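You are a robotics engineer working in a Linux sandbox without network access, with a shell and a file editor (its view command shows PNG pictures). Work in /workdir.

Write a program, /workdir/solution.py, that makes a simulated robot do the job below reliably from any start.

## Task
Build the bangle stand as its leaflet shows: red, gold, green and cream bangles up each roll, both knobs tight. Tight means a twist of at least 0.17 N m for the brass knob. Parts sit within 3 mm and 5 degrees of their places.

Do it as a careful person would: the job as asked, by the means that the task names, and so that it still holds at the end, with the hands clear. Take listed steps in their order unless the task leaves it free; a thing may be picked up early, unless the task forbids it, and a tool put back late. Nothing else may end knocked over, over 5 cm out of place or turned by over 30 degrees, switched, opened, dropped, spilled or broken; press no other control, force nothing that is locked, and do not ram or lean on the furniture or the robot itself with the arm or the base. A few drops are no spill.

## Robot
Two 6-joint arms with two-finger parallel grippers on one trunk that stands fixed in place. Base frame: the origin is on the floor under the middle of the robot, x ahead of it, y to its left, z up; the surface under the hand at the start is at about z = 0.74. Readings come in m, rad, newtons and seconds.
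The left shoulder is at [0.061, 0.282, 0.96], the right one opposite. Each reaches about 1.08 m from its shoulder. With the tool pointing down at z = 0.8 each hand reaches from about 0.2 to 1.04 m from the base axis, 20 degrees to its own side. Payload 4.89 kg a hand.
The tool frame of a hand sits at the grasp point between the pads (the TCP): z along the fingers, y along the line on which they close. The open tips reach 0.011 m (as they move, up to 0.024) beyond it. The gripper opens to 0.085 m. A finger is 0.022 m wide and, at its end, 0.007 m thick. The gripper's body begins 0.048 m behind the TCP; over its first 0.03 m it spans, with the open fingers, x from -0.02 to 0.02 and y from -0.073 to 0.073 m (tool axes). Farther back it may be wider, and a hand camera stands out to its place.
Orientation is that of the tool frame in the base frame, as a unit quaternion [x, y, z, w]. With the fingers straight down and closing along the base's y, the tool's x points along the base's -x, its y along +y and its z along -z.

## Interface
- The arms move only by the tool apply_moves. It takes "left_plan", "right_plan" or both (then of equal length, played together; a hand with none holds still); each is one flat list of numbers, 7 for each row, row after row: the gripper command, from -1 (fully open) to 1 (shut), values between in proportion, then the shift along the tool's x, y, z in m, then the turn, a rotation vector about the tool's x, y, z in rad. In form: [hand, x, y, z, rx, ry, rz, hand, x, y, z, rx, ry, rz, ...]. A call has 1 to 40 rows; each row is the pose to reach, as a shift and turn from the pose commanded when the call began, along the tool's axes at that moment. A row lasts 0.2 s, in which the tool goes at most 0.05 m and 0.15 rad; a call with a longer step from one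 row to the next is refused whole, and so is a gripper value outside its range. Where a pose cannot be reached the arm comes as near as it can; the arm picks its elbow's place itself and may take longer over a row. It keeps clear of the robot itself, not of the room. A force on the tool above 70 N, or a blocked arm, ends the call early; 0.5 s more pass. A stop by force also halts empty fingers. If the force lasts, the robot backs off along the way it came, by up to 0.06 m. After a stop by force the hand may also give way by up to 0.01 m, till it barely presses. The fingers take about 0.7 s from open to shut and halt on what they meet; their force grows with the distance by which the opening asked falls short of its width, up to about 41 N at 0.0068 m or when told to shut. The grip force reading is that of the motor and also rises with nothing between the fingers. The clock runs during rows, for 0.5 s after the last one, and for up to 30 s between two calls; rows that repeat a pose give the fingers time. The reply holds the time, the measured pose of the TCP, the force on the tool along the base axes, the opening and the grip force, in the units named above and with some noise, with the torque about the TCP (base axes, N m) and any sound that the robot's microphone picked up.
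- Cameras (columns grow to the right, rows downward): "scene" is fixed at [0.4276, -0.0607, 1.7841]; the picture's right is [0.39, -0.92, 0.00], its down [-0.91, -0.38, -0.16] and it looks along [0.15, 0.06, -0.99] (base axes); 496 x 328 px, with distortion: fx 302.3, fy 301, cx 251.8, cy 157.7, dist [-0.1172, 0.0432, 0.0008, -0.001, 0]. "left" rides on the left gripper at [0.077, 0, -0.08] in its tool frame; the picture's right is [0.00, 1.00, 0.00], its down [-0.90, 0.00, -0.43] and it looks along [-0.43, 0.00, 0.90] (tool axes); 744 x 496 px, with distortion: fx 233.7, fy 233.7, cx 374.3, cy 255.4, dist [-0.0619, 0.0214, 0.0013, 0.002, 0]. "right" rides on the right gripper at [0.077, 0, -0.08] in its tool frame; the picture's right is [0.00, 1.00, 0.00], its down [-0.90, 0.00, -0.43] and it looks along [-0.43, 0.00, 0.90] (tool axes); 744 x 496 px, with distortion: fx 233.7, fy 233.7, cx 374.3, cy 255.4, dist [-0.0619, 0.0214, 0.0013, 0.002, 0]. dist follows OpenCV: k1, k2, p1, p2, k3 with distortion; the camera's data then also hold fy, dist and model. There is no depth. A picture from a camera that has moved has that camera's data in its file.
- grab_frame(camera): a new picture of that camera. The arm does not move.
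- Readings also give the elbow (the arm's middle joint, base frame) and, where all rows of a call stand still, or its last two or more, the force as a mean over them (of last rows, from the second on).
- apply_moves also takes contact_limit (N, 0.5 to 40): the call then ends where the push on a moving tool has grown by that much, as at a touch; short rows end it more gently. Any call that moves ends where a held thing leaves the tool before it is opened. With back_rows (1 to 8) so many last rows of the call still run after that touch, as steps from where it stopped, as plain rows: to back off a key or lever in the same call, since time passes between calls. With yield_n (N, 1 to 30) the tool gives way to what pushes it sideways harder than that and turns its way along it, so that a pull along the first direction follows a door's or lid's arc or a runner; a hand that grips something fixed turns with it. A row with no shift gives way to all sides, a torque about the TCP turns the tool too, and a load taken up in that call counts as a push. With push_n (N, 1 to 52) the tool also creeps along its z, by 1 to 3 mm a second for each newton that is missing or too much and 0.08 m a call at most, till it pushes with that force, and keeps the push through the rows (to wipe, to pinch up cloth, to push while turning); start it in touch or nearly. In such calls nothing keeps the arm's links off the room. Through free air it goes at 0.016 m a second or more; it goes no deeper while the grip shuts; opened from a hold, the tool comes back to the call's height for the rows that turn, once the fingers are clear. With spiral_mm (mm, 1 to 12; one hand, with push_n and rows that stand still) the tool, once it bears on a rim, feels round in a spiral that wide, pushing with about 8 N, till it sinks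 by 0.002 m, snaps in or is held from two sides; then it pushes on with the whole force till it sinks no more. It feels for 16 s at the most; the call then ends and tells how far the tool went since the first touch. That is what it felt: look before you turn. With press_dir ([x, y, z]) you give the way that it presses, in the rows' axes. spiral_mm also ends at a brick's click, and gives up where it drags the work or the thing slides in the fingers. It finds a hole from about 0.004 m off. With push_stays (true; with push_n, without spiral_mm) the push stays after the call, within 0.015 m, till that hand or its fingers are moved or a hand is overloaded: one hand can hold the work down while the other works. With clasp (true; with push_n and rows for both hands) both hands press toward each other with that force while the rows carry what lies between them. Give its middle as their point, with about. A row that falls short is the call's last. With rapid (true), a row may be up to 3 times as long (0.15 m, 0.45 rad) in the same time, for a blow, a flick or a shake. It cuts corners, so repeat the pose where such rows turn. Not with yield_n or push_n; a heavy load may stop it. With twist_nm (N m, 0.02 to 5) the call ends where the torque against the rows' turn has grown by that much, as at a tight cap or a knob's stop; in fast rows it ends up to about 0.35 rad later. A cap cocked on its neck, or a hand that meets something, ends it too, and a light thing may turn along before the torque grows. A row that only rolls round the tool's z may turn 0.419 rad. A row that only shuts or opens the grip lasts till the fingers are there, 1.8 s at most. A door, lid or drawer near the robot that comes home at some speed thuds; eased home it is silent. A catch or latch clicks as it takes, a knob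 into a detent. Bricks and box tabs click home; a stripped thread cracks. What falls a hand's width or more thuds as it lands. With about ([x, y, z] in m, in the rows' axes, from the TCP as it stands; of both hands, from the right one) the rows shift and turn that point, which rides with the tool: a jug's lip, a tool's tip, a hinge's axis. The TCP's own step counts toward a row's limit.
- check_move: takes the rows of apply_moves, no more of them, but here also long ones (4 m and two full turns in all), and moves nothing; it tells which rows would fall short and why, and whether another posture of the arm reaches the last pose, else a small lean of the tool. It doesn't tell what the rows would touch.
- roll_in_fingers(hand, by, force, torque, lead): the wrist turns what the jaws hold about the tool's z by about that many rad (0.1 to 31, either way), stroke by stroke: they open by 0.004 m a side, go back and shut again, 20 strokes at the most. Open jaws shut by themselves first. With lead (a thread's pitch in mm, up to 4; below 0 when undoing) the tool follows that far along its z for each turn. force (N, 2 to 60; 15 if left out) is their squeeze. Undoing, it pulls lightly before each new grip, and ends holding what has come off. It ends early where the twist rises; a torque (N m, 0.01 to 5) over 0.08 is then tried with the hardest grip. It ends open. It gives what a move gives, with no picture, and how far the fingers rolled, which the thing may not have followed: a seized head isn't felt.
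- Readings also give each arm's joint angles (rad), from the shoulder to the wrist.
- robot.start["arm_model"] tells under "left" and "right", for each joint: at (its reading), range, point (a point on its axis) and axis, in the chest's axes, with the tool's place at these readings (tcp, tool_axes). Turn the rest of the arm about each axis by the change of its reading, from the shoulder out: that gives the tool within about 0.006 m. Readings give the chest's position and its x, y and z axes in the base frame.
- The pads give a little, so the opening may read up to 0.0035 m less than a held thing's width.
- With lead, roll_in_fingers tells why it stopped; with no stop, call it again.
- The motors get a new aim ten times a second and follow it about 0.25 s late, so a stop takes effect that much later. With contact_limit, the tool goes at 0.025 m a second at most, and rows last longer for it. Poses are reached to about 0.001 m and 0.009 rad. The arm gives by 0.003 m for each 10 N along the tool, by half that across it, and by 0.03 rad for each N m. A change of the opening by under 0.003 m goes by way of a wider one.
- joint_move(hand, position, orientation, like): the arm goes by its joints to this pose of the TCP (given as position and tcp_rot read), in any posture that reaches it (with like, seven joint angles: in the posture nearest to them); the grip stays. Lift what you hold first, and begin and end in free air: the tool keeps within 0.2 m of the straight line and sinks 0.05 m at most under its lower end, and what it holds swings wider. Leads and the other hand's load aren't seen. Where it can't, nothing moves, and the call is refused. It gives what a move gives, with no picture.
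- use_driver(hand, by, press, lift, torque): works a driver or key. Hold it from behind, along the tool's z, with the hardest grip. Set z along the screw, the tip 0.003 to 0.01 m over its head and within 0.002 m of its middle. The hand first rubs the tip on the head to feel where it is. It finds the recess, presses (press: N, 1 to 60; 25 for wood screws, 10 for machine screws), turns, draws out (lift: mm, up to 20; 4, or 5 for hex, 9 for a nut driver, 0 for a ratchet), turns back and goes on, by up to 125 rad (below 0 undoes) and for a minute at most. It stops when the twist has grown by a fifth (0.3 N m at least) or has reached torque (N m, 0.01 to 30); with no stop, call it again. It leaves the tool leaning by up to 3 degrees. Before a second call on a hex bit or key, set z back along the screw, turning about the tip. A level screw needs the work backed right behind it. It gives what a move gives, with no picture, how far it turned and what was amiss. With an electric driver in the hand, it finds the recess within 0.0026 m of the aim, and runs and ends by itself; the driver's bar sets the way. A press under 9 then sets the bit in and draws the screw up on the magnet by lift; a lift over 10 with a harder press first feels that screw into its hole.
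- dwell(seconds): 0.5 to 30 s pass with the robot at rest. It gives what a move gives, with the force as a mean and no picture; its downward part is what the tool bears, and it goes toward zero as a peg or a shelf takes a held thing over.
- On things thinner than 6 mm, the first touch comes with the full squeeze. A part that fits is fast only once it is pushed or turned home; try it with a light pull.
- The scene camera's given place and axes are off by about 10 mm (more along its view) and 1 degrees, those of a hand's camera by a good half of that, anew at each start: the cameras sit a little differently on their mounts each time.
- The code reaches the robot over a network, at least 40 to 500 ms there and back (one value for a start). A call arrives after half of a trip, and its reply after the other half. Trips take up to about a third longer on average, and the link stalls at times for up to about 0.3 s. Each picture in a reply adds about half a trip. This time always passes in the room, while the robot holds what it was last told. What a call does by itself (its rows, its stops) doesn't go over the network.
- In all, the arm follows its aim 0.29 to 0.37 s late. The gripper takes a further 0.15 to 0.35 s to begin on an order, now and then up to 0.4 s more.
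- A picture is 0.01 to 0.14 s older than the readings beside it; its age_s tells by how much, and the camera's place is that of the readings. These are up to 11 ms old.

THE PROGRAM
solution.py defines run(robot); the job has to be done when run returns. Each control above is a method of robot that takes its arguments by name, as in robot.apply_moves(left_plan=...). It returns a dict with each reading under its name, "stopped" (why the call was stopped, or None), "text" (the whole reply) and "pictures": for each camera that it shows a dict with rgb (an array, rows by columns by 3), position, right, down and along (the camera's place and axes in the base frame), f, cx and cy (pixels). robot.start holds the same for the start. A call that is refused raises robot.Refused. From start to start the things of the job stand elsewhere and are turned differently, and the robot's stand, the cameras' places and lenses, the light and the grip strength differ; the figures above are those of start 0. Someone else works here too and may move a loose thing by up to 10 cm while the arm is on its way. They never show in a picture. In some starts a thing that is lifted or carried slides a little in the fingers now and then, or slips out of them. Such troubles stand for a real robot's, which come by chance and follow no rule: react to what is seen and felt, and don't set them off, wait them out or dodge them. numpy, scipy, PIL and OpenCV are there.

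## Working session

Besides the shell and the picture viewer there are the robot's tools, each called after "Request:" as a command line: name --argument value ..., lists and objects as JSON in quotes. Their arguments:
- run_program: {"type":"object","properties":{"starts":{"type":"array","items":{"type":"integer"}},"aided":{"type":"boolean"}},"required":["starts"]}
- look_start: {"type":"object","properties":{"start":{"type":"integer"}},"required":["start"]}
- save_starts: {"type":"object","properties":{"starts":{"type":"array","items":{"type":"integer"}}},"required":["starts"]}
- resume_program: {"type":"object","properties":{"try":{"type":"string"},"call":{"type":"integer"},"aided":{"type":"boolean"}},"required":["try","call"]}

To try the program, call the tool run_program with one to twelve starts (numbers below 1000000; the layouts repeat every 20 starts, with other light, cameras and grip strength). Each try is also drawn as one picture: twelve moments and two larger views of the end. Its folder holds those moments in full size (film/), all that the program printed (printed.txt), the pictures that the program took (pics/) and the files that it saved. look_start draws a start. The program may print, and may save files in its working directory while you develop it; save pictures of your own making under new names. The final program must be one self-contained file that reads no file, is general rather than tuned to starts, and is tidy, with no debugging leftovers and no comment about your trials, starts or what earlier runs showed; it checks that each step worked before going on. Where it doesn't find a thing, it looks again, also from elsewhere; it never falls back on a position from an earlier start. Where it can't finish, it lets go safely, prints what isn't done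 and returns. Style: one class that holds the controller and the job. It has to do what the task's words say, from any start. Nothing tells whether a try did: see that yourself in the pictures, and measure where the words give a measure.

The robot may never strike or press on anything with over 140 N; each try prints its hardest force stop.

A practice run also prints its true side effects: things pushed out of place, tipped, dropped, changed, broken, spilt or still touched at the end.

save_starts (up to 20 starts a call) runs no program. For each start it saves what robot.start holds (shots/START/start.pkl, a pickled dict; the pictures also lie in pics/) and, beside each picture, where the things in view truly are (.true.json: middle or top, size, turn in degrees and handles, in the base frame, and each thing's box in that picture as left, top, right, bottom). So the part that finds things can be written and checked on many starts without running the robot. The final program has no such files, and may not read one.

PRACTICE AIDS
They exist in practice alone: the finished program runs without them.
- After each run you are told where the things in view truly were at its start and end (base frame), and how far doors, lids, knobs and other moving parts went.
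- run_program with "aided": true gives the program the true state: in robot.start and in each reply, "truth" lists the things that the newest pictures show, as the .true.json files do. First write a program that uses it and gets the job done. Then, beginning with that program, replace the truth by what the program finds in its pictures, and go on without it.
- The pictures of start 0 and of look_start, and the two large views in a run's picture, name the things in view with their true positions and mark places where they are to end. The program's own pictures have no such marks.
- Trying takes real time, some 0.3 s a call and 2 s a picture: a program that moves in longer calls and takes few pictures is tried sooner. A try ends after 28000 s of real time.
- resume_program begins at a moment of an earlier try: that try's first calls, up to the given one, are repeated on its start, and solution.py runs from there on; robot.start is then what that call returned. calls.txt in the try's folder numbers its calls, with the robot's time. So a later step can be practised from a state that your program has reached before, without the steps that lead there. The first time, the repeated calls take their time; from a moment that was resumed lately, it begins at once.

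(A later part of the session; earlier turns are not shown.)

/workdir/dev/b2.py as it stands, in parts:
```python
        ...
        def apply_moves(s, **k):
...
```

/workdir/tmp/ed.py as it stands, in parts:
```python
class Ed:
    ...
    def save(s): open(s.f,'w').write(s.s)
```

Request:
run_program --starts '[50,51,52,53,54,55,56,57,58,59]' --aided false

```text
start 50: the program ran to its end; ended at 961 s after 475 calls; force stops 0; side effects: none; picture: runs/035_start50/film.png
truly, at the start (base frame, m): granite base middle [0.687, 0.024, 0.802], turned -93.0 degrees; bangle middle [0.629, 0.241, 0.747], turned -145.0 degrees; bangle middle [0.69, -0.141, 0.747], turned 178.0 degrees; bangle middle [0.677, -0.245, 0.747], turned 47.0 degrees; bangle middle [0.462, 0.092, 0.747], turned 118.0 degrees; bangle middle [0.513, 0.234, 0.747], turned -144.0 degrees; bangle middle [0.806, -0.1, 0.747], turned 9.0 degrees; bangle middle [0.57, -0.197, 0.747], turned 49.0 degrees; bangle middle [0.76, 0.273, 0.747], turned 138.0 degrees; flocked roll middle [0.807, 0.179, 0.779], turned 13.0 degrees; flocked roll middle [0.6, -0.385, 0.779], turned 128.0 degrees; carrying bar middle [0.594, 0.013, 0.746], turned -92.0 degrees; brass knob middle [0.847, 0.302, 0.751], turned -167.0 degrees; brass knob middle [0.911, -0.283, 0.751], turned -51.0 degrees; duster middle [0.633, 0.434, 0.746], its own corners [[0.551, 0.349, 0.744], [0.711, 0.355, 0.741], [0.699, 0.513, 0.743], [0.545, 0.508, 0.741]], 80% lying open; rag tray middle [0.8, 0.43, 0.757], turned -90.0 degrees
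truly, at the end (base frame, m): granite base middle [0.686, 0.024, 0.802], turned -94.0 degrees; bangle middle [0.689, 0.076, 0.769], turned -147.0 degrees; bangle middle [0.683, -0.027, 0.769], turned -140.0 degrees; bangle middle [0.683, -0.028, 0.783], turned 49.0 degrees; bangle middle [0.69, 0.076, 0.783], turned 118.0 degrees; bangle middle [0.689, 0.075, 0.797], turned -144.0 degrees; bangle middle [0.682, -0.028, 0.797], turned 65.0 degrees; bangle middle [0.682, -0.028, 0.811], turned 50.0 degrees; bangle middle [0.689, 0.076, 0.811], turned 98.0 degrees; flocked roll middle [0.69, 0.076, 0.801], turned 13.0 degrees; flocked roll middle [0.683, -0.028, 0.801], turned 87.0 degrees; carrying bar middle [0.686, 0.024, 0.846], turned -94.0 degrees; brass knob middle [0.69, 0.076, 0.863], turned 172.0 degrees; brass knob middle [0.683, -0.028, 0.863], turned 167.0 degrees; desk board middle [0.46, -0.615, 0.755], turned -90.0 degrees; leg clamp middle [0.62, -0.455, 0.744], turned 0.0 degrees

start 51: the program ran to its end; ended at 1034 s after 522 calls; force stops 0; side effects: none; picture: runs/035_start51/film.png
truly, at the start (base frame, m): granite base middle [0.728, -0.002, 0.802], turned 96.0 degrees; bangle middle [0.455, 0.233, 0.747], turned 172.0 degrees; bangle middle [0.604, -0.126, 0.747], turned -102.0 degrees; bangle middle [0.484, -0.262, 0.747], turned 146.0 degrees; bangle middle [0.516, 0.131, 0.747], turned -64.0 degrees; bangle middle [0.612, 0.085, 0.747], turned 170.0 degrees; bangle middle [0.685, -0.289, 0.747], turned 40.0 degrees; bangle middle [0.737, -0.401, 0.747], turned -90.0 degrees; bangle middle [0.765, 0.189, 0.747], turned 83.0 degrees; flocked roll middle [0.607, -0.009, 0.779], turned 157.0 degrees; flocked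 roll middle [0.794, -0.222, 0.779], turned 7.0 degrees; carrying bar middle [0.484, -0.089, 0.746], turned -138.0 degrees; brass knob middle [0.873, 0.22, 0.751], turned -49.0 degrees; brass knob middle [0.833, -0.344, 0.751], turned 134.0 degrees; duster middle [0.632, 0.384, 0.746], its own corners [[0.551, 0.3, 0.744], [0.711, 0.305, 0.741], [0.699, 0.463, 0.743], [0.544, 0.458, 0.741]], 80% lying open; rag tray middle [0.8, 0.38, 0.757], turned -90.0 degrees
truly, at the end (base frame, m): granite base middle [0.729, -0.002, 0.802], turned 94.0 degrees; bangle middle [0.726, 0.049, 0.769], turned 171.0 degrees; bangle middle [0.733, -0.054, 0.769], turned -106.0 degrees; bangle middle [0.733, -0.054, 0.783], turned 145.0 degrees; bangle middle [0.725, 0.05, 0.783], turned -66.0 degrees; bangle middle [0.726, 0.05, 0.797], turned 101.0 degrees; bangle middle [0.732, -0.054, 0.797], turned 78.0 degrees; bangle middle [0.732, -0.054, 0.811], turned -93.0 degrees; bangle middle [0.724, 0.05, 0.811], turned 80.0 degrees; flocked roll middle [0.725, 0.05, 0.801], turned 155.0 degrees; flocked roll middle [0.733, -0.054, 0.801], turned 5.0 degrees; carrying bar middle [0.728, -0.003, 0.846], turned 94.0 degrees; brass knob middle [0.725, 0.05, 0.863], turned 66.0 degrees; brass knob middle [0.733, -0.054, 0.863], turned 33.0 degrees; leg clamp middle [0.62, -0.505, 0.744], turned 0.0 degrees; leg clamp middle [0.62, -0.557, 0.744], turned 0.0 degrees

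start 52: the program ran to its end; ended at 880 s after 477 calls; force stops 0; side effects: none; picture: runs/035_start52/film.png
truly, at the start (base frame, m): granite base middle [0.633, 0.048, 0.802], turned -90.0 degrees; bangle middle [0.382, 0.262, 0.747], turned -99.0 degrees; bangle middle [0.615, -0.182, 0.747], turned 147.0 degrees; bangle middle [0.444, -0.057, 0.747], turned 65.0 degrees; bangle middle [0.635, 0.213, 0.747], turned 130.0 degrees; bangle middle [0.436, 0.153, 0.747], turned 170.0 degrees; bangle middle [0.515, -0.153, 0.747], turned 174.0 degrees; bangle middle [0.475, -0.242, 0.747], turned -177.0 degrees; bangle middle [0.487, 0.278, 0.747], turned 54.0 degrees; flocked roll middle [0.742, -0.043, 0.779], turned -131.0 degrees; flocked roll middle [0.753, 0.158, 0.779], turned 81.0 degrees; carrying bar middle [0.422, 0.061, 0.746], turned 162.0 degrees; brass knob middle [0.685, 0.287, 0.751], turned 88.0 degrees; brass knob middle [0.762, -0.174, 0.751], turned -161.0 degrees; clamp screw middle [0.62, -0.405, 0.754], turned 90.0 degrees; clamp screw middle [0.62, -0.435, 0.754], turned 90.0 degrees
truly, at the end (base frame, m): granite base middle [0.632, 0.048, 0.802], turned -90.0 degrees; bangle middle [0.632, 0.1, 0.769], turned -102.0 degrees; bangle middle [0.632, -0.005, 0.769], turned 155.0 degrees; bangle middle [0.631, -0.004, 0.783], turned 64.0 degrees; bangle middle [0.634, 0.1, 0.783], turned 171.0 degrees; bangle middle [0.633, 0.1, 0.797], turned 170.0 degrees; bangle middle [0.632, -0.003, 0.797], turned 174.0 degrees; bangle middle [0.631, -0.005, 0.811], turned -179.0 degrees; bangle middle [0.633, 0.1, 0.811], turned 54.0 degrees; flocked roll middle [0.632, -0.005, 0.801], turned -145.0 degrees; flocked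 roll middle [0.633, 0.1, 0.801], turned 80.0 degrees; carrying bar middle [0.633, 0.048, 0.846], turned -91.0 degrees; brass knob middle [0.633, 0.1, 0.863], turned -29.0 degrees; brass knob middle [0.632, -0.004, 0.863], turned -91.0 degrees; desk board middle [0.41, -0.565, 0.755], turned -90.0 degrees; leg clamp middle [0.57, -0.457, 0.744], turned 0.0 degrees

start 53: the program ran to its end; ended at 937 s after 485 calls; force stops 0; side effects: none; picture: runs/035_start53/film.png
truly, at the start (base frame, m): granite base middle [0.578, 0.146, 0.802], turned -88.0 degrees; bangle middle [0.62, 0.357, 0.747], turned 87.0 degrees; bangle middle [0.777, -0.179, 0.747], turned 178.0 degrees; bangle middle [0.51, -0.02, 0.747], turned -153.0 degrees; bangle middle [0.694, 0.203, 0.747], turned 36.0 degrees; bangle middle [0.375, 0.242, 0.747], turned 106.0 degrees; bangle middle [0.664, -0.164, 0.747], turned -163.0 degrees; bangle middle [0.619, -0.045, 0.747], turned 68.0 degrees; bangle middle [0.393, 0.334, 0.747], turned 104.0 degrees; flocked roll middle [0.728, 0.318, 0.779], turned 170.0 degrees; flocked roll middle [0.528, -0.267, 0.779], turned 12.0 degrees; carrying bar middle [0.422, -0.072, 0.746], turned 103.0 degrees; brass knob middle [0.605, 0.284, 0.751], turned -113.0 degrees; brass knob middle [0.627, -0.248, 0.751], turned 0.0 degrees; duster middle [0.533, 0.534, 0.746], its own corners [[0.451, 0.449, 0.744], [0.611, 0.455, 0.741], [0.599, 0.613, 0.743], [0.445, 0.608, 0.741]], 80% lying open; rag tray middle [0.7, 0.53, 0.757], turned -90.0 degrees
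truly, at the end (base frame, m): granite base middle [0.577, 0.147, 0.802], turned -87.0 degrees; bangle middle [0.575, 0.2, 0.769], turned 86.0 degrees; bangle middle [0.58, 0.094, 0.769], turned 153.0 degrees; bangle middle [0.58, 0.094, 0.783], turned -155.0 degrees; bangle middle [0.575, 0.2, 0.783], turned 77.0 degrees; bangle middle [0.576, 0.199, 0.797], turned 64.0 degrees; bangle middle [0.58, 0.095, 0.797], turned -162.0 degrees; bangle middle [0.58, 0.094, 0.811], turned 68.0 degrees; bangle middle [0.575, 0.199, 0.811], turned 103.0 degrees; flocked roll middle [0.575, 0.199, 0.801], turned -136.0 degrees; flocked roll middle [0.58, 0.095, 0.801], turned 52.0 degrees; carrying bar middle [0.578, 0.146, 0.846], turned 92.0 degrees; brass knob middle [0.575, 0.199, 0.863], turned 42.0 degrees; brass knob middle [0.58, 0.095, 0.863], turned -104.0 degrees; desk board middle [0.36, -0.515, 0.755], turned -90.0 degrees; leg clamp middle [0.52, -0.459, 0.744], turned 0.0 degrees

start 54: the program ran to its end; ended at 1063 s after 506 calls; force stops 0; side effects: none; picture: runs/035_start54/film.png
truly, at the start (base frame, m): granite base middle [0.647, 0.004, 0.802], turned -92.0 degrees; bangle middle [0.911, 0.271, 0.747], turned 76.0 degrees; bangle middle [0.579, -0.155, 0.747], turned 100.0 degrees; bangle middle [0.687, -0.253, 0.747], turned -70.0 degrees; bangle middle [0.597, 0.163, 0.747], turned -11.0 degrees; bangle middle [0.38, 0.07, 0.747], turned 50.0 degrees; bangle middle [0.383, -0.136, 0.747], turned 38.0 degrees; bangle middle [0.467, -0.31, 0.747], turned -156.0 degrees; bangle middle [0.585, 0.274, 0.747], turned -128.0 degrees; flocked roll middle [0.75, 0.254, 0.779], turned 91.0 degrees; flocked roll middle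 [0.681, -0.362, 0.779], turned 99.0 degrees; carrying bar middle [0.487, -0.04, 0.746], turned -86.0 degrees; brass knob middle [0.743, 0.109, 0.751], turned -84.0 degrees; brass knob middle [0.791, -0.011, 0.751], turned -94.0 degrees; duster middle [0.583, 0.434, 0.746], its own corners [[0.501, 0.349, 0.744], [0.661, 0.355, 0.741], [0.649, 0.513, 0.743], [0.495, 0.508, 0.741]], 80% lying open; rag tray middle [0.75, 0.43, 0.757], turned -90.0 degrees
truly, at the end (base frame, m): granite base middle [0.646, 0.004, 0.802], turned -92.0 degrees; bangle middle [0.646, 0.056, 0.769], turned 117.0 degrees; bangle middle [0.644, -0.048, 0.769], turned 102.0 degrees; bangle middle [0.644, -0.048, 0.783], turned -70.0 degrees; bangle middle [0.648, 0.055, 0.783], turned 0.0 degrees; bangle middle [0.646, 0.055, 0.797], turned 51.0 degrees; bangle middle [0.644, -0.049, 0.797], turned 10.0 degrees; bangle middle [0.644, -0.049, 0.811], turned -156.0 degrees; bangle middle [0.646, 0.056, 0.811], turned 180.0 degrees; flocked roll middle [0.647, 0.055, 0.801], turned 91.0 degrees; flocked roll middle [0.644, -0.047, 0.801], turned 140.0 degrees; carrying bar middle [0.646, 0.004, 0.846], turned 88.0 degrees; brass knob middle [0.648, 0.056, 0.863], turned 18.0 degrees; brass knob middle [0.644, -0.048, 0.863], turned -20.0 degrees; leg clamp middle [0.57, -0.455, 0.744], turned 0.0 degrees; leg clamp middle [0.57, -0.507, 0.744], turned 0.0 degrees

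start 55: the program ran to its end; ended at 891 s after 490 calls; force stops 0; side effects: none; picture: runs/035_start55/film.png
truly, at the start (base frame, m): granite base middle [0.793, 0.063, 0.802], turned -19.0 degrees; bangle middle [0.524, 0.265, 0.747], turned 166.0 degrees; bangle middle [0.573, -0.087, 0.747], turned -154.0 degrees; bangle middle [0.821, -0.27, 0.747], turned -115.0 degrees; bangle middle [0.766, 0.21, 0.747], turned 148.0 degrees; bangle middle [0.671, 0.22, 0.747], turned 169.0 degrees; bangle middle [0.666, -0.297, 0.747], turned -133.0 degrees; bangle middle [0.685, -0.092, 0.747], turned 177.0 degrees; bangle middle [0.75, 0.326, 0.747], turned -144.0 degrees; flocked roll middle [0.869, 0.265, 0.779], turned -38.0 degrees; flocked roll middle [0.796, -0.108, 0.779], turned -19.0 degrees; carrying bar middle [0.606, 0.087, 0.746], turned 103.0 degrees; brass knob middle [0.91, 0.356, 0.751], turned -8.0 degrees; brass knob middle [0.744, -0.214, 0.751], turned -11.0 degrees; leg clamp middle [0.67, -0.405, 0.744], turned 0.0 degrees; clamp screw middle [0.72, -0.405, 0.754], turned 90.0 degrees
truly, at the end (base frame, m): granite base middle [0.793, 0.063, 0.802], turned -19.0 degrees; bangle middle [0.841, 0.045, 0.769], turned 179.0 degrees; bangle middle [0.744, 0.079, 0.769], turned -155.0 degrees; bangle middle [0.842, 0.046, 0.783], turned -101.0 degrees; bangle middle [0.742, 0.079, 0.783], turned 150.0 degrees; bangle middle [0.841, 0.046, 0.797], turned 101.0 degrees; bangle middle [0.744, 0.08, 0.797], turned -132.0 degrees; bangle middle [0.743, 0.08, 0.811], turned 178.0 degrees; bangle middle [0.84, 0.045, 0.811], turned -129.0 degrees; flocked roll middle [0.842, 0.045, 0.801], turned -38.0 degrees; flocked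 roll middle [0.744, 0.08, 0.801], turned -19.0 degrees; carrying bar middle [0.793, 0.063, 0.846], turned 161.0 degrees; brass knob middle [0.842, 0.046, 0.863], turned -59.0 degrees; brass knob middle [0.743, 0.08, 0.863], turned -61.0 degrees; desk board middle [0.51, -0.565, 0.755], turned -90.0 degrees; leg clamp middle [0.67, -0.457, 0.744], turned 0.0 degrees

start 56: the program ran to its end; ended at 903 s after 490 calls; force stops 0; side effects: none; picture: runs/035_start56/film.png
truly, at the start (base frame, m): granite base middle [0.747, -0.027, 0.802], turned -97.0 degrees; bangle middle [0.686, 0.26, 0.747], turned -83.0 degrees; bangle middle [0.867, -0.09, 0.747], turned -19.0 degrees; bangle middle [0.626, -0.339, 0.747], turned 86.0 degrees; bangle middle [0.843, 0.141, 0.747], turned 33.0 degrees; bangle middle [0.689, 0.16, 0.747], turned -33.0 degrees; bangle middle [0.97, -0.314, 0.747], turned -68.0 degrees; bangle middle [0.594, -0.053, 0.747], turned -33.0 degrees; bangle middle [0.586, 0.162, 0.747], turned -128.0 degrees; flocked roll middle [0.788, 0.235, 0.779], turned 13.0 degrees; flocked roll middle [0.872, 0.043, 0.779], turned 156.0 degrees; carrying bar middle [0.561, -0.189, 0.746], turned -173.0 degrees; brass knob middle [0.948, 0.281, 0.751], turned 118.0 degrees; brass knob middle [0.828, -0.197, 0.751], turned -100.0 degrees; duster middle [0.683, 0.384, 0.746], its own corners [[0.601, 0.299, 0.744], [0.761, 0.305, 0.741], [0.749, 0.463, 0.743], [0.595, 0.458, 0.741]], 80% lying open; leg clamp middle [0.67, -0.505, 0.744], turned 0.0 degrees
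truly, at the end (base frame, m): granite base middle [0.748, -0.028, 0.802], turned -97.0 degrees; bangle middle [0.754, 0.023, 0.769], turned 168.0 degrees; bangle middle [0.741, -0.08, 0.769], turned -48.0 degrees; bangle middle [0.742, -0.079, 0.783], turned 85.0 degrees; bangle middle [0.755, 0.024, 0.783], turned 32.0 degrees; bangle middle [0.755, 0.024, 0.797], turned -6.0 degrees; bangle middle [0.741, -0.079, 0.797], turned -109.0 degrees; bangle middle [0.742, -0.08, 0.811], turned -33.0 degrees; bangle middle [0.755, 0.023, 0.811], turned -129.0 degrees; flocked roll middle [0.755, 0.023, 0.801], turned -28.0 degrees; flocked roll middle [0.742, -0.079, 0.801], turned -150.0 degrees; carrying bar middle [0.748, -0.028, 0.846], turned -98.0 degrees; brass knob middle [0.755, 0.024, 0.863], turned 106.0 degrees; brass knob middle [0.742, -0.079, 0.863], turned 142.0 degrees; desk board middle [0.51, -0.665, 0.755], turned -90.0 degrees; leg clamp middle [0.67, -0.505, 0.744], turned 0.0 degrees

start 57: the program ran to its end; ended at 913 s after 489 calls; force stops 0; side effects: none; picture: runs/035_start57/film.png
truly, at the start (base frame, m): granite base middle [0.635, -0.064, 0.802], turned -82.0 degrees; bangle middle [0.425, 0.169, 0.747], turned 112.0 degrees; bangle middle [0.509, -0.347, 0.747], turned 143.0 degrees; bangle middle [0.707, -0.23, 0.747], turned 92.0 degrees; bangle middle [0.649, 0.118, 0.747], turned 154.0 degrees; bangle middle [0.767, 0.12, 0.747], turned 167.0 degrees; bangle middle [0.763, -0.016, 0.747], turned -138.0 degrees; bangle middle [0.442, 0.049, 0.747], turned -44.0 degrees; bangle middle [0.584, 0.221, 0.747], turned -107.0 degrees; flocked roll middle [0.56, 0.118, 0.779], turned -79.0 degrees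; flocked roll middle [0.719, -0.409, 0.779], turned -44.0 degrees; carrying bar middle [0.45, -0.087, 0.746], turned 9.0 degrees; brass knob middle [0.855, 0.236, 0.751], turned -134.0 degrees; brass knob middle [0.435, -0.186, 0.751], turned 58.0 degrees; duster middle [0.583, 0.384, 0.746], its own corners [[0.501, 0.299, 0.744], [0.661, 0.305, 0.741], [0.649, 0.463, 0.743], [0.495, 0.458, 0.741]], 80% lying open; rag tray middle [0.75, 0.38, 0.757], turned -90.0 degrees
truly, at the end (base frame, m): granite base middle [0.635, -0.064, 0.802], turned -83.0 degrees; bangle middle [0.628, -0.014, 0.769], turned 111.0 degrees; bangle middle [0.641, -0.117, 0.769], turned 142.0 degrees; bangle middle [0.641, -0.115, 0.783], turned 91.0 degrees; bangle middle [0.628, -0.012, 0.783], turned 154.0 degrees; bangle middle [0.628, -0.012, 0.797], turned 125.0 degrees; bangle middle [0.641, -0.115, 0.797], turned -166.0 degrees; bangle middle [0.628, -0.013, 0.811], turned -46.0 degrees; bangle middle [0.641, -0.116, 0.811], turned -150.0 degrees; flocked roll middle [0.629, -0.013, 0.801], turned -80.0 degrees; flocked roll middle [0.641, -0.116, 0.801], turned -4.0 degrees; carrying bar middle [0.634, -0.065, 0.846], turned -83.0 degrees; brass knob middle [0.628, -0.013, 0.863], turned -141.0 degrees; brass knob middle [0.641, -0.116, 0.863], turned 148.0 degrees; leg clamp middle [0.57, -0.505, 0.744], turned 0.0 degrees; sleeved shaft middle [0.55, 0.569, 0.746], turned -88.0 degrees

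start 58: the program ran to its end; ended at 1015 s after 513 calls; force stops 0; side effects: none; picture: runs/035_start58/film.png
truly, at the start (base frame, m): granite base middle [0.649, 0.026, 0.802], turned -97.0 degrees; bangle middle [0.561, 0.215, 0.747], turned -145.0 degrees; bangle middle [0.48, -0.112, 0.747], turned -101.0 degrees; bangle middle [0.535, -0.234, 0.747], turned -144.0 degrees; bangle middle [0.663, 0.211, 0.747], turned 73.0 degrees; bangle middle [0.454, 0.225, 0.747], turned 150.0 degrees; bangle middle [0.828, -0.287, 0.747], turned 76.0 degrees; bangle middle [0.8, -0.022, 0.747], turned 26.0 degrees; bangle middle [0.58, 0.336, 0.747], turned -124.0 degrees; flocked roll middle [0.487, 0.125, 0.779], turned 165.0 degrees; flocked roll middle [0.509, 0.005, 0.779], turned -23.0 degrees; carrying bar middle [0.721, -0.192, 0.746], turned 87.0 degrees; brass knob middle [0.807, 0.123, 0.751], turned -120.0 degrees; brass knob middle [0.805, -0.124, 0.751], turned 90.0 degrees; leg clamp middle [0.62, -0.405, 0.744], turned 0.0 degrees; clamp screw middle [0.67, -0.405, 0.754], turned 90.0 degrees
truly, at the end (base frame, m): granite base middle [0.648, 0.026, 0.802], turned -99.0 degrees; bangle middle [0.655, 0.077, 0.769], turned -155.0 degrees; bangle middle [0.639, -0.026, 0.769], turned -105.0 degrees; bangle middle [0.639, -0.026, 0.783], turned -147.0 degrees; bangle middle [0.656, 0.077, 0.783], turned 73.0 degrees; bangle middle [0.656, 0.077, 0.797], turned 95.0 degrees; bangle middle [0.64, -0.025, 0.797], turned 48.0 degrees; bangle middle [0.64, -0.026, 0.811], turned 24.0 degrees; bangle middle [0.656, 0.078, 0.811], turned 166.0 degrees; flocked roll middle [0.655, 0.077, 0.801], turned 163.0 degrees; flocked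 roll middle [0.639, -0.025, 0.801], turned -26.0 degrees; carrying bar middle [0.648, 0.026, 0.846], turned 81.0 degrees; brass knob middle [0.656, 0.077, 0.863], turned -46.0 degrees; brass knob middle [0.64, -0.026, 0.863], turned 158.0 degrees; desk board middle [0.46, -0.565, 0.755], turned -90.0 degrees; leg clamp middle [0.62, -0.457, 0.744], turned 0.0 degrees

start 59: the program ran to its end; ended at 960 s after 471 calls; force stops 0; side effects: none; picture: runs/035_start59/film.png
truly, at the start (base frame, m): granite base middle [0.672, -0.022, 0.802], turned -96.0 degrees; bangle middle [0.562, 0.283, 0.747], turned 2.0 degrees; bangle middle [0.665, -0.21, 0.747], turned 5.0 degrees; bangle middle [0.433, -0.1, 0.747], turned -37.0 degrees; bangle middle [0.576, 0.141, 0.747], turned 122.0 degrees; bangle middle [0.465, 0.16, 0.747], turned 105.0 degrees; bangle middle [0.759, -0.346, 0.747], turned 135.0 degrees; bangle middle [0.543, -0.173, 0.747], turned -5.0 degrees; bangle middle [0.669, 0.257, 0.747], turned -145.0 degrees; flocked roll middle [0.763, 0.17, 0.779], turned 141.0 degrees; flocked roll middle [0.553, -0.311, 0.779], turned -60.0 degrees; carrying bar middle [0.486, 0.027, 0.746], turned 34.0 degrees; brass knob middle [0.835, 0.296, 0.751], turned -174.0 degrees; brass knob middle [0.784, -0.008, 0.751], turned 107.0 degrees; clamp screw middle [0.62, -0.455, 0.754], turned 90.0 degrees; leg clamp middle [0.57, -0.455, 0.744], turned 0.0 degrees
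truly, at the end (base frame, m): granite base middle [0.672, -0.023, 0.802], turned -97.0 degrees; bangle middle [0.679, 0.029, 0.769], turned -68.0 degrees; bangle middle [0.667, -0.073, 0.769], turned 2.0 degrees; bangle middle [0.666, -0.073, 0.783], turned -38.0 degrees; bangle middle [0.678, 0.029, 0.783], turned 123.0 degrees; bangle middle [0.678, 0.029, 0.797], turned 75.0 degrees; bangle middle [0.666, -0.074, 0.797], turned 106.0 degrees; bangle middle [0.665, -0.074, 0.811], turned -5.0 degrees; bangle middle [0.677, 0.029, 0.811], turned -147.0 degrees; flocked roll middle [0.678, 0.029, 0.801], turned 139.0 degrees; flocked roll middle [0.666, -0.074, 0.801], turned -115.0 degrees; carrying bar middle [0.673, -0.022, 0.846], turned 83.0 degrees; brass knob middle [0.666, -0.074, 0.863], turned 1.0 degrees; brass knob middle [0.678, 0.029, 0.863], turned 45.0 degrees; leg clamp middle [0.57, -0.455, 0.744], turned 0.0 degrees; leg clamp middle [0.57, -0.507, 0.744], turned 0.0 degrees
```

```bash
cd /workdir/runs; ls 035_start50 035_start50/film; for d in 035_*; do echo "$d: $(cat $d/printed.txt)"; done; for d in 035_*; do echo $d $(grep -ciE 'slip|left the|thud|crack' $d/calls.txt); done; head -5 035_start50/calls.txt
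```

```text
035_start50:
calls.txt
film
film.png
pics
printed.txt
solution.py

035_start50/film:
00_0s.png
01_42s.png
02_70s.png
03_116s.png
04_165s.png
05_232s.png
06_292s.png
07_406s.png
08_570s.png
09_747s.png
10_834s.png
11_961s.png
035_start50: 
035_start51: 
035_start52: 
035_start53: 
035_start54: 
035_start55: 
035_start56: 
035_start57: 
035_start58: 
035_start59: 
035_start50 0
035_start51 0
035_start52 0
035_start53 0
035_start54 0
035_start55 0
035_start56 0
035_start57 0
035_start58 0
035_start59 0
1 3.1 s apply_moves
2 5.6 s apply_moves
3 5.8 s grab_frame
4 9.7 s apply_moves
5 9.9 s grab_frame
```

View /workdir/runs/035_start50/film.png

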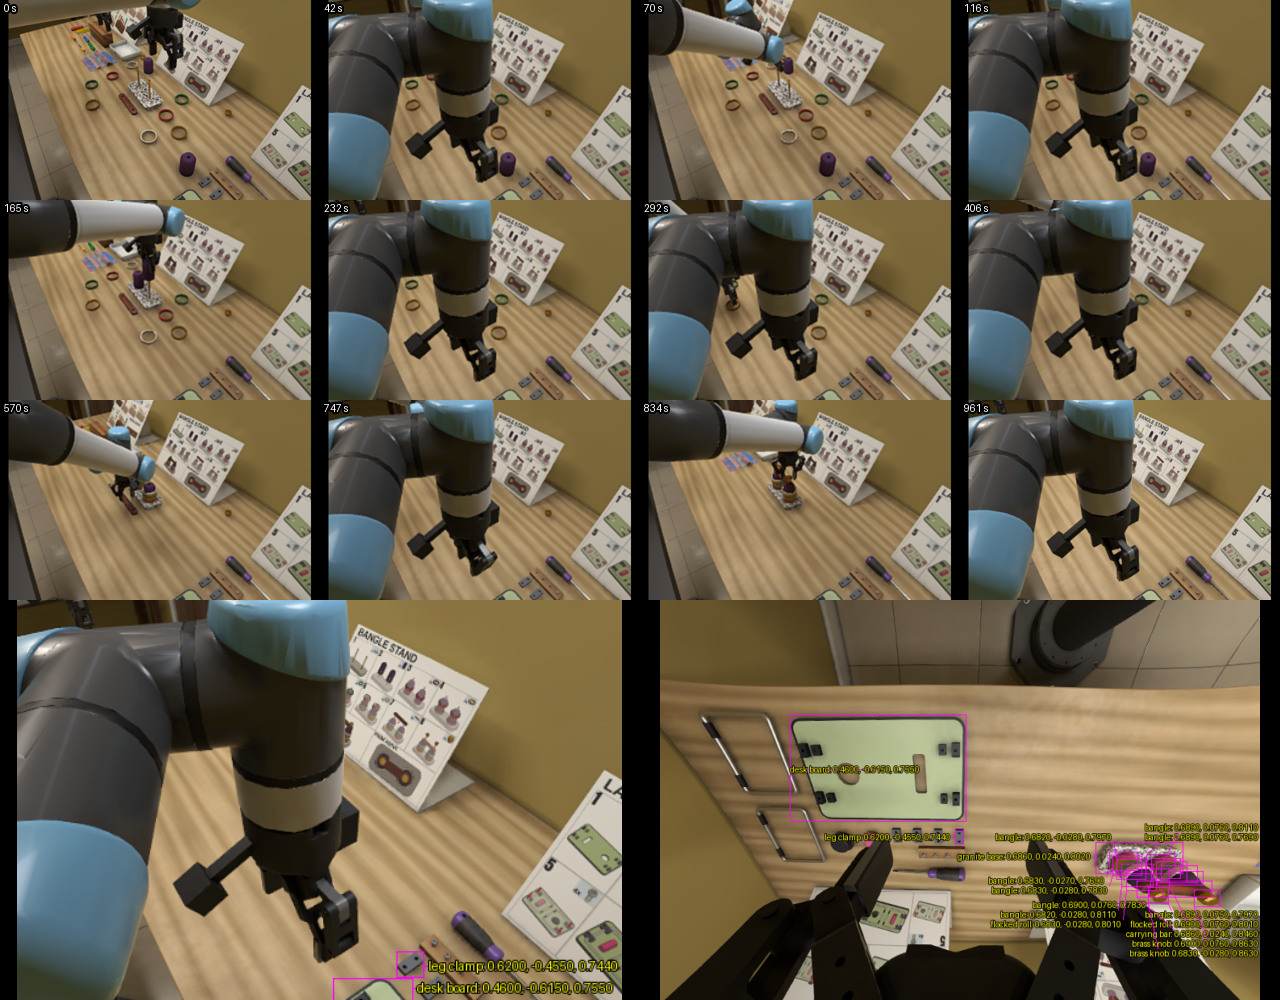

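```bash
cd /workdir/runs; ls 035_start50/pics | tail -6; ls 035_start50/pics | wc -l; for d in 035_*; do echo $d $(grep -c grab_frame $d/calls.txt) $(awk '{print $4}' $d/calls.txt | sort | uniq -c | tr '\n' ' '); done; cat 035_start50/pics/$(ls 035_start50/pics | grep json | tail -1) | head -c 700
```

```text
445_right.json
445_right.png
451_right.json
451_right.png
524_right.json
524_right.png
176
035_start50 85 390 apply_moves 85 grab_frame
035_start51 90 432 apply_moves 90 grab_frame
035_start52 88 389 apply_moves 88 grab_frame
035_start53 86 399 apply_moves 86 grab_frame
035_start54 85 421 apply_moves 85 grab_frame
035_start55 87 403 apply_moves 87 grab_frame
035_start56 88 402 apply_moves 88 grab_frame
035_start57 85 404 apply_moves 85 grab_frame
035_start58 87 426 apply_moves 87 grab_frame
035_start59 85 386 apply_moves 85 grab_frame
{"position": [0.604, -0.0294, 0.9943], "right": [-0.0033, 1.0, 0.0024], "down": [0.9025, 0.0019, 0.4307], "along": [0.4307, 0.0036, -0.9025], "f": 233.7, "cx": 374.3, "cy": 255.4, "fy": 233.7, "dist": [-0.0619, 0.0214, 0.0013, 0.002, 0], "model": "radial", "age_s": 0.046}
```

```bash
cd /workdir/tmp; cat > endpics.py <<'P'
import sys,glob,json,numpy as np,cv2
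from PIL import Image,ImageDraw
dirs=sorted(glob.glob('/workdir/runs/'+sys.argv[1]+'_*'))
tiles=[]
for d in dirs:
    f=sorted(glob.glob(d+'/pics/*.png'))
    f=[x for x in f if 'scene' not in x][-1]
    im=Image.open(f).convert('RGB').crop((212,150,532,390)).resize((480,360),Image.LANCZOS)
    ImageDraw.Draw(im).text((5,5),d.split('/')[-1],fill=(255,255,0)); tiles.append(im)
W=4; H=(len(tiles)+W-1)//W
out=Image.new('RGB',(480*W,360*H))
for i,t in enumerate(tiles): out.paste(t,(480*(i%W),360*(i//W)))
out.save('a.png')
P
python3 endpics.py 035
```

```text
(no output)
```

View /workdir/tmp/a.png

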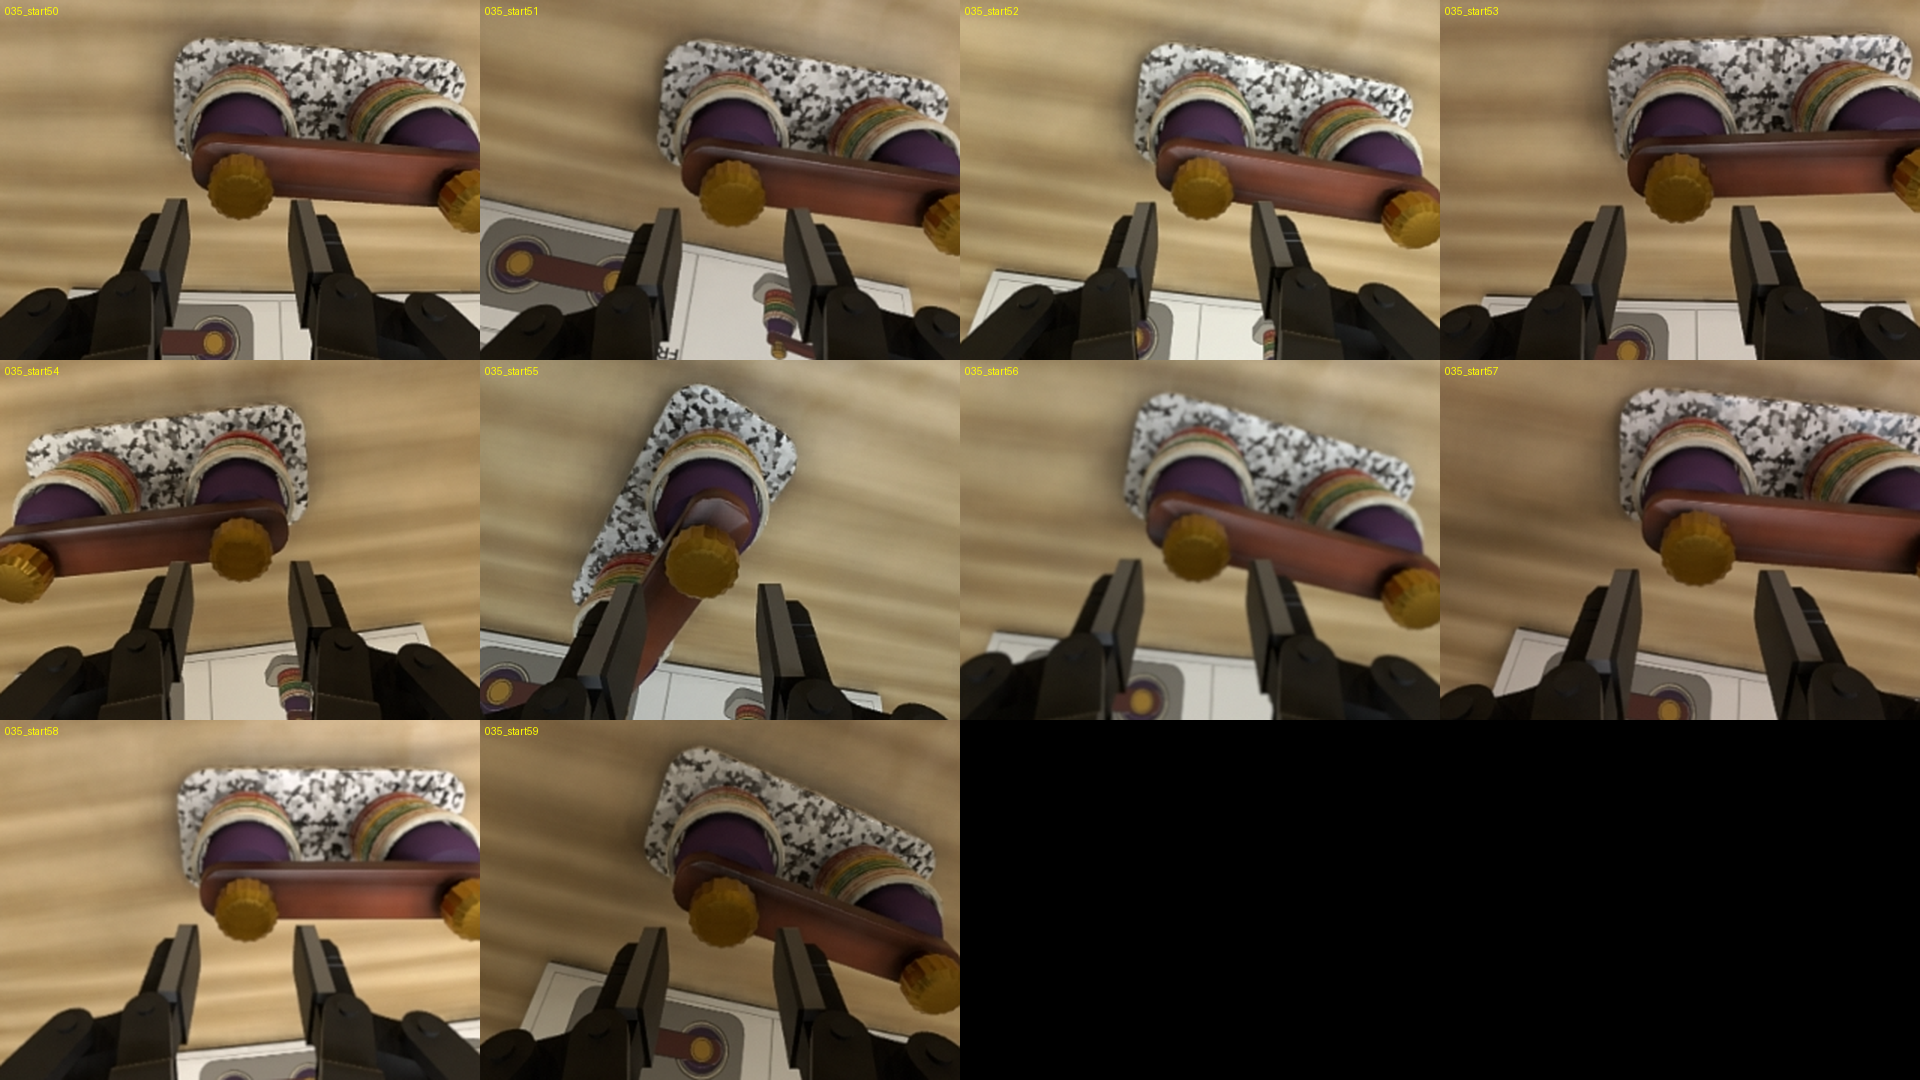

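```bash
cd /workdir; cp solution.py tmp/final_035.py; tail -3 runs/035_start51/calls.txt runs/035_start55/calls.txt; cat > dev/measure.py <<'P'
import numpy as np
from scipy.spatial.transform import Rotation as R
def run(robot):
    r=robot.start
    down=R.from_quat([0,1,0,0])
    st=dict(r=r)
    def go(h,p,g,rot=down,step=0.03):
        r=st['r']; p0=np.array(r[h+'_position']); r0=R.from_quat(r[h+'_tcp_rot'])
        d=r0.inv().apply(np.array(p)-p0); w=(r0.inv()*rot).as_rotvec()
        n=int(max(np.linalg.norm(d)/step,np.linalg.norm(w)/0.12))+1
        rows=[[g,*(d*i/n),*(w*i/n)] for i in list(range(1,n+1))+[n,n]]
        st['r']=robot.apply_moves(**{h+'_plan':np.ravel(rows).tolist()})
    h='left'
    go(h,[0.6,0.1,1.03],-1)
    t=robot.grab_frame(camera=h)['truth']
    knobs=[x for x in t if 'knob' in x['name']]
    print(knobs[0])
    g=1-2*0.0365/0.085
    for k in knobs:
        c=np.array(k['centre'])
        go(h,c+[0,0,0.08],g); go(h,c+[0,0,0.045],g); go(h,c+[0,0,0.0185],g,step=0.01); go(h,c+[0,0,0.0185],g)
        st['r']=robot.apply_moves(**{h+'_plan':[1,0,0,0,0,0,0]*2})
        def yaw():
            t=robot.grab_frame(camera=h)['truth']
            x=min((x for x in t if 'knob' in x['name']),key=lambda x:np.linalg.norm(np.array(x['centre'])-c))
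            return x['yaw']
        print('knob',c,'gap',st['r'][h+'_finger_gap'],'yaw',yaw())
        for i in range(16):
            st['r']=robot.apply_moves(**{h+'_plan':[1,0,0,0,0,0,0.01]*3})
            print(' turn %.2f'%(0.01*(i+1)),'T',st['r'][h+'_ft_torque'][2],'yaw',yaw())
            if st['r'][h+'_ft_torque'][2]>0.4: break
        st['r']=robot.apply_moves(**{h+'_plan':[g,0,0,0,0,0,0]*2})
        go(h,c+[0,0,0.08],g)
P
cp dev/measure.py solution.py
```

```text
tail: option used in invalid context -- 3
```

Request:
resume_program --try "035_start51" --call 522 --aided true

```text
start 51: the program ran to its end; ended at 1124 s after 82 calls; force stops 0; side effects: none; picture: runs/036_start51/film.png
truly, at the start (base frame, m): granite base middle [0.728, -0.002, 0.802], turned 96.0 degrees; bangle middle [0.455, 0.233, 0.747], turned 172.0 degrees; bangle middle [0.604, -0.126, 0.747], turned -102.0 degrees; bangle middle [0.484, -0.262, 0.747], turned 146.0 degrees; bangle middle [0.516, 0.131, 0.747], turned -64.0 degrees; bangle middle [0.612, 0.085, 0.747], turned 170.0 degrees; bangle middle [0.685, -0.289, 0.747], turned 40.0 degrees; bangle middle [0.737, -0.401, 0.747], turned -90.0 degrees; bangle middle [0.765, 0.189, 0.747], turned 83.0 degrees; flocked roll middle [0.607, -0.009, 0.779], turned 157.0 degrees; flocked roll middle [0.794, -0.222, 0.779], turned 7.0 degrees; carrying bar middle [0.484, -0.089, 0.746], turned -138.0 degrees; brass knob middle [0.873, 0.22, 0.751], turned -49.0 degrees; brass knob middle [0.833, -0.344, 0.751], turned 134.0 degrees; duster middle [0.632, 0.384, 0.746], its own corners [[0.551, 0.3, 0.744], [0.711, 0.305, 0.741], [0.699, 0.463, 0.743], [0.544, 0.458, 0.741]], 80% lying open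; rag tray middle [0.8, 0.38, 0.757], turned -90.0 degrees
truly, at the end (base frame, m): granite base middle [0.729, -0.002, 0.802], turned 94.0 degrees; bangle middle [0.726, 0.049, 0.769], turned 171.0 degrees; bangle middle [0.733, -0.054, 0.769], turned -106.0 degrees; bangle middle [0.733, -0.054, 0.783], turned 145.0 degrees; bangle middle [0.725, 0.05, 0.783], turned -66.0 degrees; bangle middle [0.726, 0.05, 0.797], turned 101.0 degrees; bangle middle [0.732, -0.054, 0.797], turned 78.0 degrees; bangle middle [0.732, -0.054, 0.811], turned -93.0 degrees; bangle middle [0.724, 0.05, 0.811], turned 80.0 degrees; flocked roll middle [0.725, 0.05, 0.801], turned 154.0 degrees; flocked roll middle [0.733, -0.054, 0.801], turned 5.0 degrees; carrying bar middle [0.729, -0.003, 0.846], turned 94.0 degrees; brass knob middle [0.725, 0.05, 0.863], turned 65.0 degrees; brass knob middle [0.733, -0.054, 0.863], turned 32.0 degrees; bangle leaflet middle [0.96, -0.051, 0.873], turned -91.0 degrees; leg clamp middle [0.62, -0.505, 0.744], turned 0.0 degrees
{'name': 'brass knob', 'centre': [0.725, 0.05, 0.863], 'size': [0.027, 0.027, 0.022], 'yaw': 66.0, 'tilt': 0, 'foot_top_z': [0.852, 0.874]}
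knob [0.725 0.05  0.863] gap 0.0265 yaw 66.0
 turn 0.01 T 0.07 yaw 66.0
 turn 0.02 T 0.1 yaw 66.0
 turn 0.03 T 0.05 yaw 66.0
 turn 0.04 T 0.02 yaw 66.0
 turn 0.05 T 0.07 yaw 66.0
 turn 0.06 T 0.04 yaw 66.0
 turn 0.07 T 0.0 yaw 66.0
 turn 0.08 T -0.01 yaw 66.0
 turn 0.09 T 0.01 yaw 66.0
 turn 0.10 T 0.02 yaw 66.0
 turn 0.11 T -0.03 yaw 66.0
 turn 0.12 T 0.02 yaw 66.0
 turn 0.13 T 0.12 yaw 66.0
 turn 0.14 T 0.11 yaw 66.0
 turn 0.15 T 0.14 yaw 66.0
 turn 0.16 T 0.16 yaw 65.0
knob [ 0.733 -0.054  0.863] gap 0.0266 yaw 33.0
 turn 0.01 T 0.12 yaw 33.0
 turn 0.02 T 0.11 yaw 32.0
 turn 0.03 T 0.1 yaw 32.0
 turn 0.04 T 0.09 yaw 32.0
 turn 0.05 T 0.11 yaw 32.0
 turn 0.06 T 0.08 yaw 32.0
 turn 0.07 T 0.06 yaw 32.0
 turn 0.08 T 0.06 yaw 32.0
 turn 0.09 T 0.08 yaw 32.0
 turn 0.10 T 0.06 yaw 32.0
 turn 0.11 T 0.05 yaw 32.0
 turn 0.12 T 0.05 yaw 32.0
 turn 0.13 T 0.04 yaw 32.0
 turn 0.14 T 0.04 yaw 32.0
 turn 0.15 T 0.01 yaw 32.0
 turn 0.16 T -0.02 yaw 32.0
```

```bash
cd /workdir; cat tmp/tq.py; grep -n -A60 '> screw_down' runs/029_start30/dbg.txt | grep -v '^.*picture' | cut -c1-200 | sed -n 1,5p; awk '/> screw_down/{f=1} f{print} /< screw_down/{exit}' runs/029_start30/dbg.txt | tail -32 | cut -c1-220
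```

```text
import sys,re,glob
for d in sorted(glob.glob(f'/workdir/runs/{sys.argv[1]}*')):
    t=open(d+'/dbg.txt').read()
    for blk in re.findall(r'> tighten.*?< tighten = \w+',t,re.S):
        L=blk.split('\n'); st=[l for l in L if 'twist_nm' in l]
        z=[(re.search(r'T=\[.*?, .*?, (.*?)\]',l).group(1),float(l.split('gap=')[1].split()[1])) for l in L if ' n=2 ' in l and 'gap=' in l]
        print(d[-8:],'strokes',len(st),'stops',[i+1 for i,l in enumerate(st) if 'stopped' in l],'T',' '.join(a if g>20 else '|' for a,g in z[2*len(st):]),[l.strip()[6:] for l in L if '. fit' in l][-1:],L[-1].split()[-1])
774:    > screw_down left 1 0.13
775-      #308 t=591.0 apply l n=5  p=[689.6, 76.3, 148.5] F=[0.5, 0.2, -0.4] T=[-0.01, 0.0, -0.01] gap=0.0363 0.1  
776-      #309 t=592.0 apply l n=1  p=[689.7, 76.3, 148.6] F=[-0.8, 0.5, 1.2] T=[0.0, -0.01, -0.01] gap=0.0363 0.1  
777-      #310 t=593.5 apply l n=2  p=[689.6, 76.3, 148.6] F=[-0.5, 0.9, -0.4] T=[-0.02, 0.01, -0.01] gap=0.0267 14.6  
778-      #311 t=596.3 apply l n=10 {'twist_nm': 0.1} p=[689.6, 75.9, 147.8] F=[2.3, -4.3, -0.1] T=[-0.02, 0.0, -0.04] gap=0.0267 14.2  
      #341 t=654.9 apply l n=10 {'twist_nm': 0.1} p=[689.3, 76.1, 143.5] F=[1.3, -4.2, 2.2] T=[-0.06, -0.03, 0.03] gap=0.0268 10.8  
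      #342 t=657.1 apply l n=2  p=[689.3, 76.1, 143.5] F=[-0.3, -0.1, 0.1] T=[-0.02, 0.01, -0.01] gap=0.0364 0.0  
      #343 t=659.9 apply l n=10  p=[689.8, 76.8, 143.1] F=[0.2, 0.2, 0.3] T=[0.01, 0.04, -0.01] gap=0.0364 0.0  
      #344 t=660.8 apply l n=1  p=[689.3, 76.1, 143.2] F=[0.3, 0.2, 0.2] T=[-0.02, -0.02, 0.0] gap=0.0364 0.1  
      #345 t=662.4 apply l n=2  p=[689.6, 76.2, 143.3] F=[0.9, 0.3, 0.0] T=[-0.03, -0.02, 0.01] gap=0.0259 9.2  
      #346 t=665.2 apply l n=10 {'twist_nm': 0.1} p=[689.5, 76.6, 142.2] F=[-0.5, -1.5, 0.4] T=[-0.02, 0.0, 0.01] gap=0.0259 8.9  
      #347 t=666.7 apply l n=2  p=[689.6, 76.6, 142.3] F=[-0.9, -0.2, 0.9] T=[0.0, 0.02, 0.03] gap=0.0368 0.0  
      #348 t=669.5 apply l n=10  p=[688.8, 76.8, 142.9] F=[0.4, -0.3, 0.5] T=[0.05, 0.05, -0.01] gap=0.0368 0.0  
      #349 t=670.5 apply l n=1  p=[689.9, 76.2, 143.1] F=[0.6, 0.4, -0.4] T=[0.0, -0.02, -0.02] gap=0.0368 0.0  
      #350 t=672.0 apply l n=2  p=[689.6, 76.0, 142.2] F=[-0.3, 0.3, 0.1] T=[-0.01, 0.02, -0.02] gap=0.0262 10.9  
      #351 t=674.8 apply l n=10 {'twist_nm': 0.1} p=[689.3, 75.5, 141.3] F=[-3.3, -1.9, -0.3] T=[0.01, 0.0, 0.06] gap=0.0257 9.0  
      #352 t=676.3 apply l n=2  p=[690.1, 76.3, 141.9] F=[-0.2, -0.1, -0.1] T=[-0.03, -0.01, -0.03] gap=0.0368 0.1  
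      #353 t=679.2 apply l n=10  p=[690.2, 76.2, 142.1] F=[0.6, 0.2, -0.5] T=[0.0, 0.0, 0.0] gap=0.0368 0.2  
      #354 t=680.2 apply l n=1  p=[689.7, 76.7, 141.8] F=[0.1, -0.1, 0.7] T=[-0.03, -0.02, 0.0] gap=0.0368 0.1  
      #355 t=682.4 apply l n=2  p=[689.6, 76.7, 141.9] F=[-1.0, -0.7, 0.1] T=[-0.02, -0.03, -0.02] gap=0.027 11.8  
      #356 t=685.3 apply l n=10 {'twist_nm': 0.1} p=[689.3, 75.9, 140.4] F=[0.6, -0.2, 0.0] T=[0.0, -0.01, 0.07] gap=0.0259 8.7  
      #357 t=686.8 apply l n=2  p=[689.3, 76.0, 140.5] F=[-0.7, 0.4, 0.1] T=[-0.01, -0.02, 0.01] gap=0.0369 0.1  
      #358 t=689.6 apply l n=10  p=[689.8, 76.4, 140.7] F=[-0.3, -0.2, 0.1] T=[0.05, 0.01, -0.01] gap=0.0369 0.1  
      #359 t=690.5 apply l n=1  p=[689.9, 76.6, 141.8] F=[0.3, -0.5, -0.2] T=[0.0, -0.03, 0.0] gap=0.0369 0.2  
      #360 t=692.3 apply l n=2  p=[689.4, 76.5, 141.8] F=[-0.7, 0.0, 0.2] T=[-0.02, 0.02, -0.01] gap=0.0267 11.1  
      #361 t=693.5 apply l n=10 {'twist_nm': 0.1} p=[689.5, 76.4, 141.9] F=[-0.8, 0.0, 0.1] T=[0.0, 0.05, 0.05] gap=0.026 10.5 stopped in row 3 (left hand): the torque grew by the amount asked; the commanded pose is now 
      #362 t=695.0 apply l n=2  p=[689.5, 76.5, 141.9] F=[-0.8, -0.3, 0.1] T=[-0.02, 0.0, 0.01] gap=0.037 0.0  
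      #363 t=696.4 apply l n=3  p=[689.5, 76.5, 141.9] F=[0.7, -0.2, 0.4] T=[-0.01, 0.01, -0.02] gap=0.037 0.0  
      #364 t=697.4 apply l n=1  p=[689.5, 76.5, 141.9] F=[0.4, 0.6, 0.1] T=[0.04, -0.01, 0.0] gap=0.037 0.0  
      #365 t=699.5 apply l n=2  p=[689.5, 76.4, 141.9] F=[-0.9, -0.3, 0.4] T=[-0.05, 0.01, -0.02] gap=0.0259 38.1  
      #366 t=700.7 apply l n=2  p=[689.5, 76.4, 141.9] F=[1.0, 0.5, -0.2] T=[-0.09, 0.06, 0.15] gap=0.0259 38.1  
      #367 t=701.8 apply l n=2  p=[689.5, 76.4, 141.9] F=[1.2, -0.3, -0.7] T=[0.15, -0.05, 0.13] gap=0.0259 37.5  
      #368 t=703.0 apply l n=2  p=[689.5, 76.4, 141.9] F=[-0.4, -0.4, -1.1] T=[0.03, -0.05, 0.22] gap=0.0259 37.4  
      #369 t=704.1 apply l n=2  p=[689.5, 76.4, 141.9] F=[-0.1, -0.7, -0.1] T=[0.02, 0.01, 0.25] gap=0.0259 38.0  
      #370 t=705.3 apply l n=2  p=[689.6, 76.4, 141.9] F=[0.5, -0.6, 0.0] T=[0.0, -0.01, 0.28] gap=0.0259 37.2  
      #371 t=706.5 apply l n=2  p=[689.6, 76.4, 141.9] F=[0.7, -1.1, 0.0] T=[0.07, -0.03, 0.34] gap=0.0259 37.5  
    < screw_down = True
```

```bash
cd /workdir; python3 - <<'P'
s=open('dev/measure.py').read()
a=s.index("        for i in range(16):"); b=s.index("        st['r']=robot.apply_moves(**{h+'_plan':[g,0,0,0,0,0,0]*2})")
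s=s[:a]+'''        line=[]
        for i in range(30):
            st['r']=r=robot.apply_moves(**{h+'_plan':[1,0,0,0,0,0,0.015]+[1,0,0,0,0,0,0.03]*3})
            hy=(R.from_quat(r[h+'_tcp_rot'])*down.inv()).as_rotvec()[2]
            line.append('%.1f/%.2f/%d'%(np.degrees(hy),r[h+'_ft_torque'][2],yaw()))
            if r[h+'_ft_torque'][2]>0.38: break
        print(' hand deg/torque/knob deg:',' '.join(line))
'''+s[b:]
s=s.replace("    print(knobs[0])\n","")
open('dev/measure.py','w').write(s)
P
cp dev/measure.py solution.py
```

```text
(no output)
```

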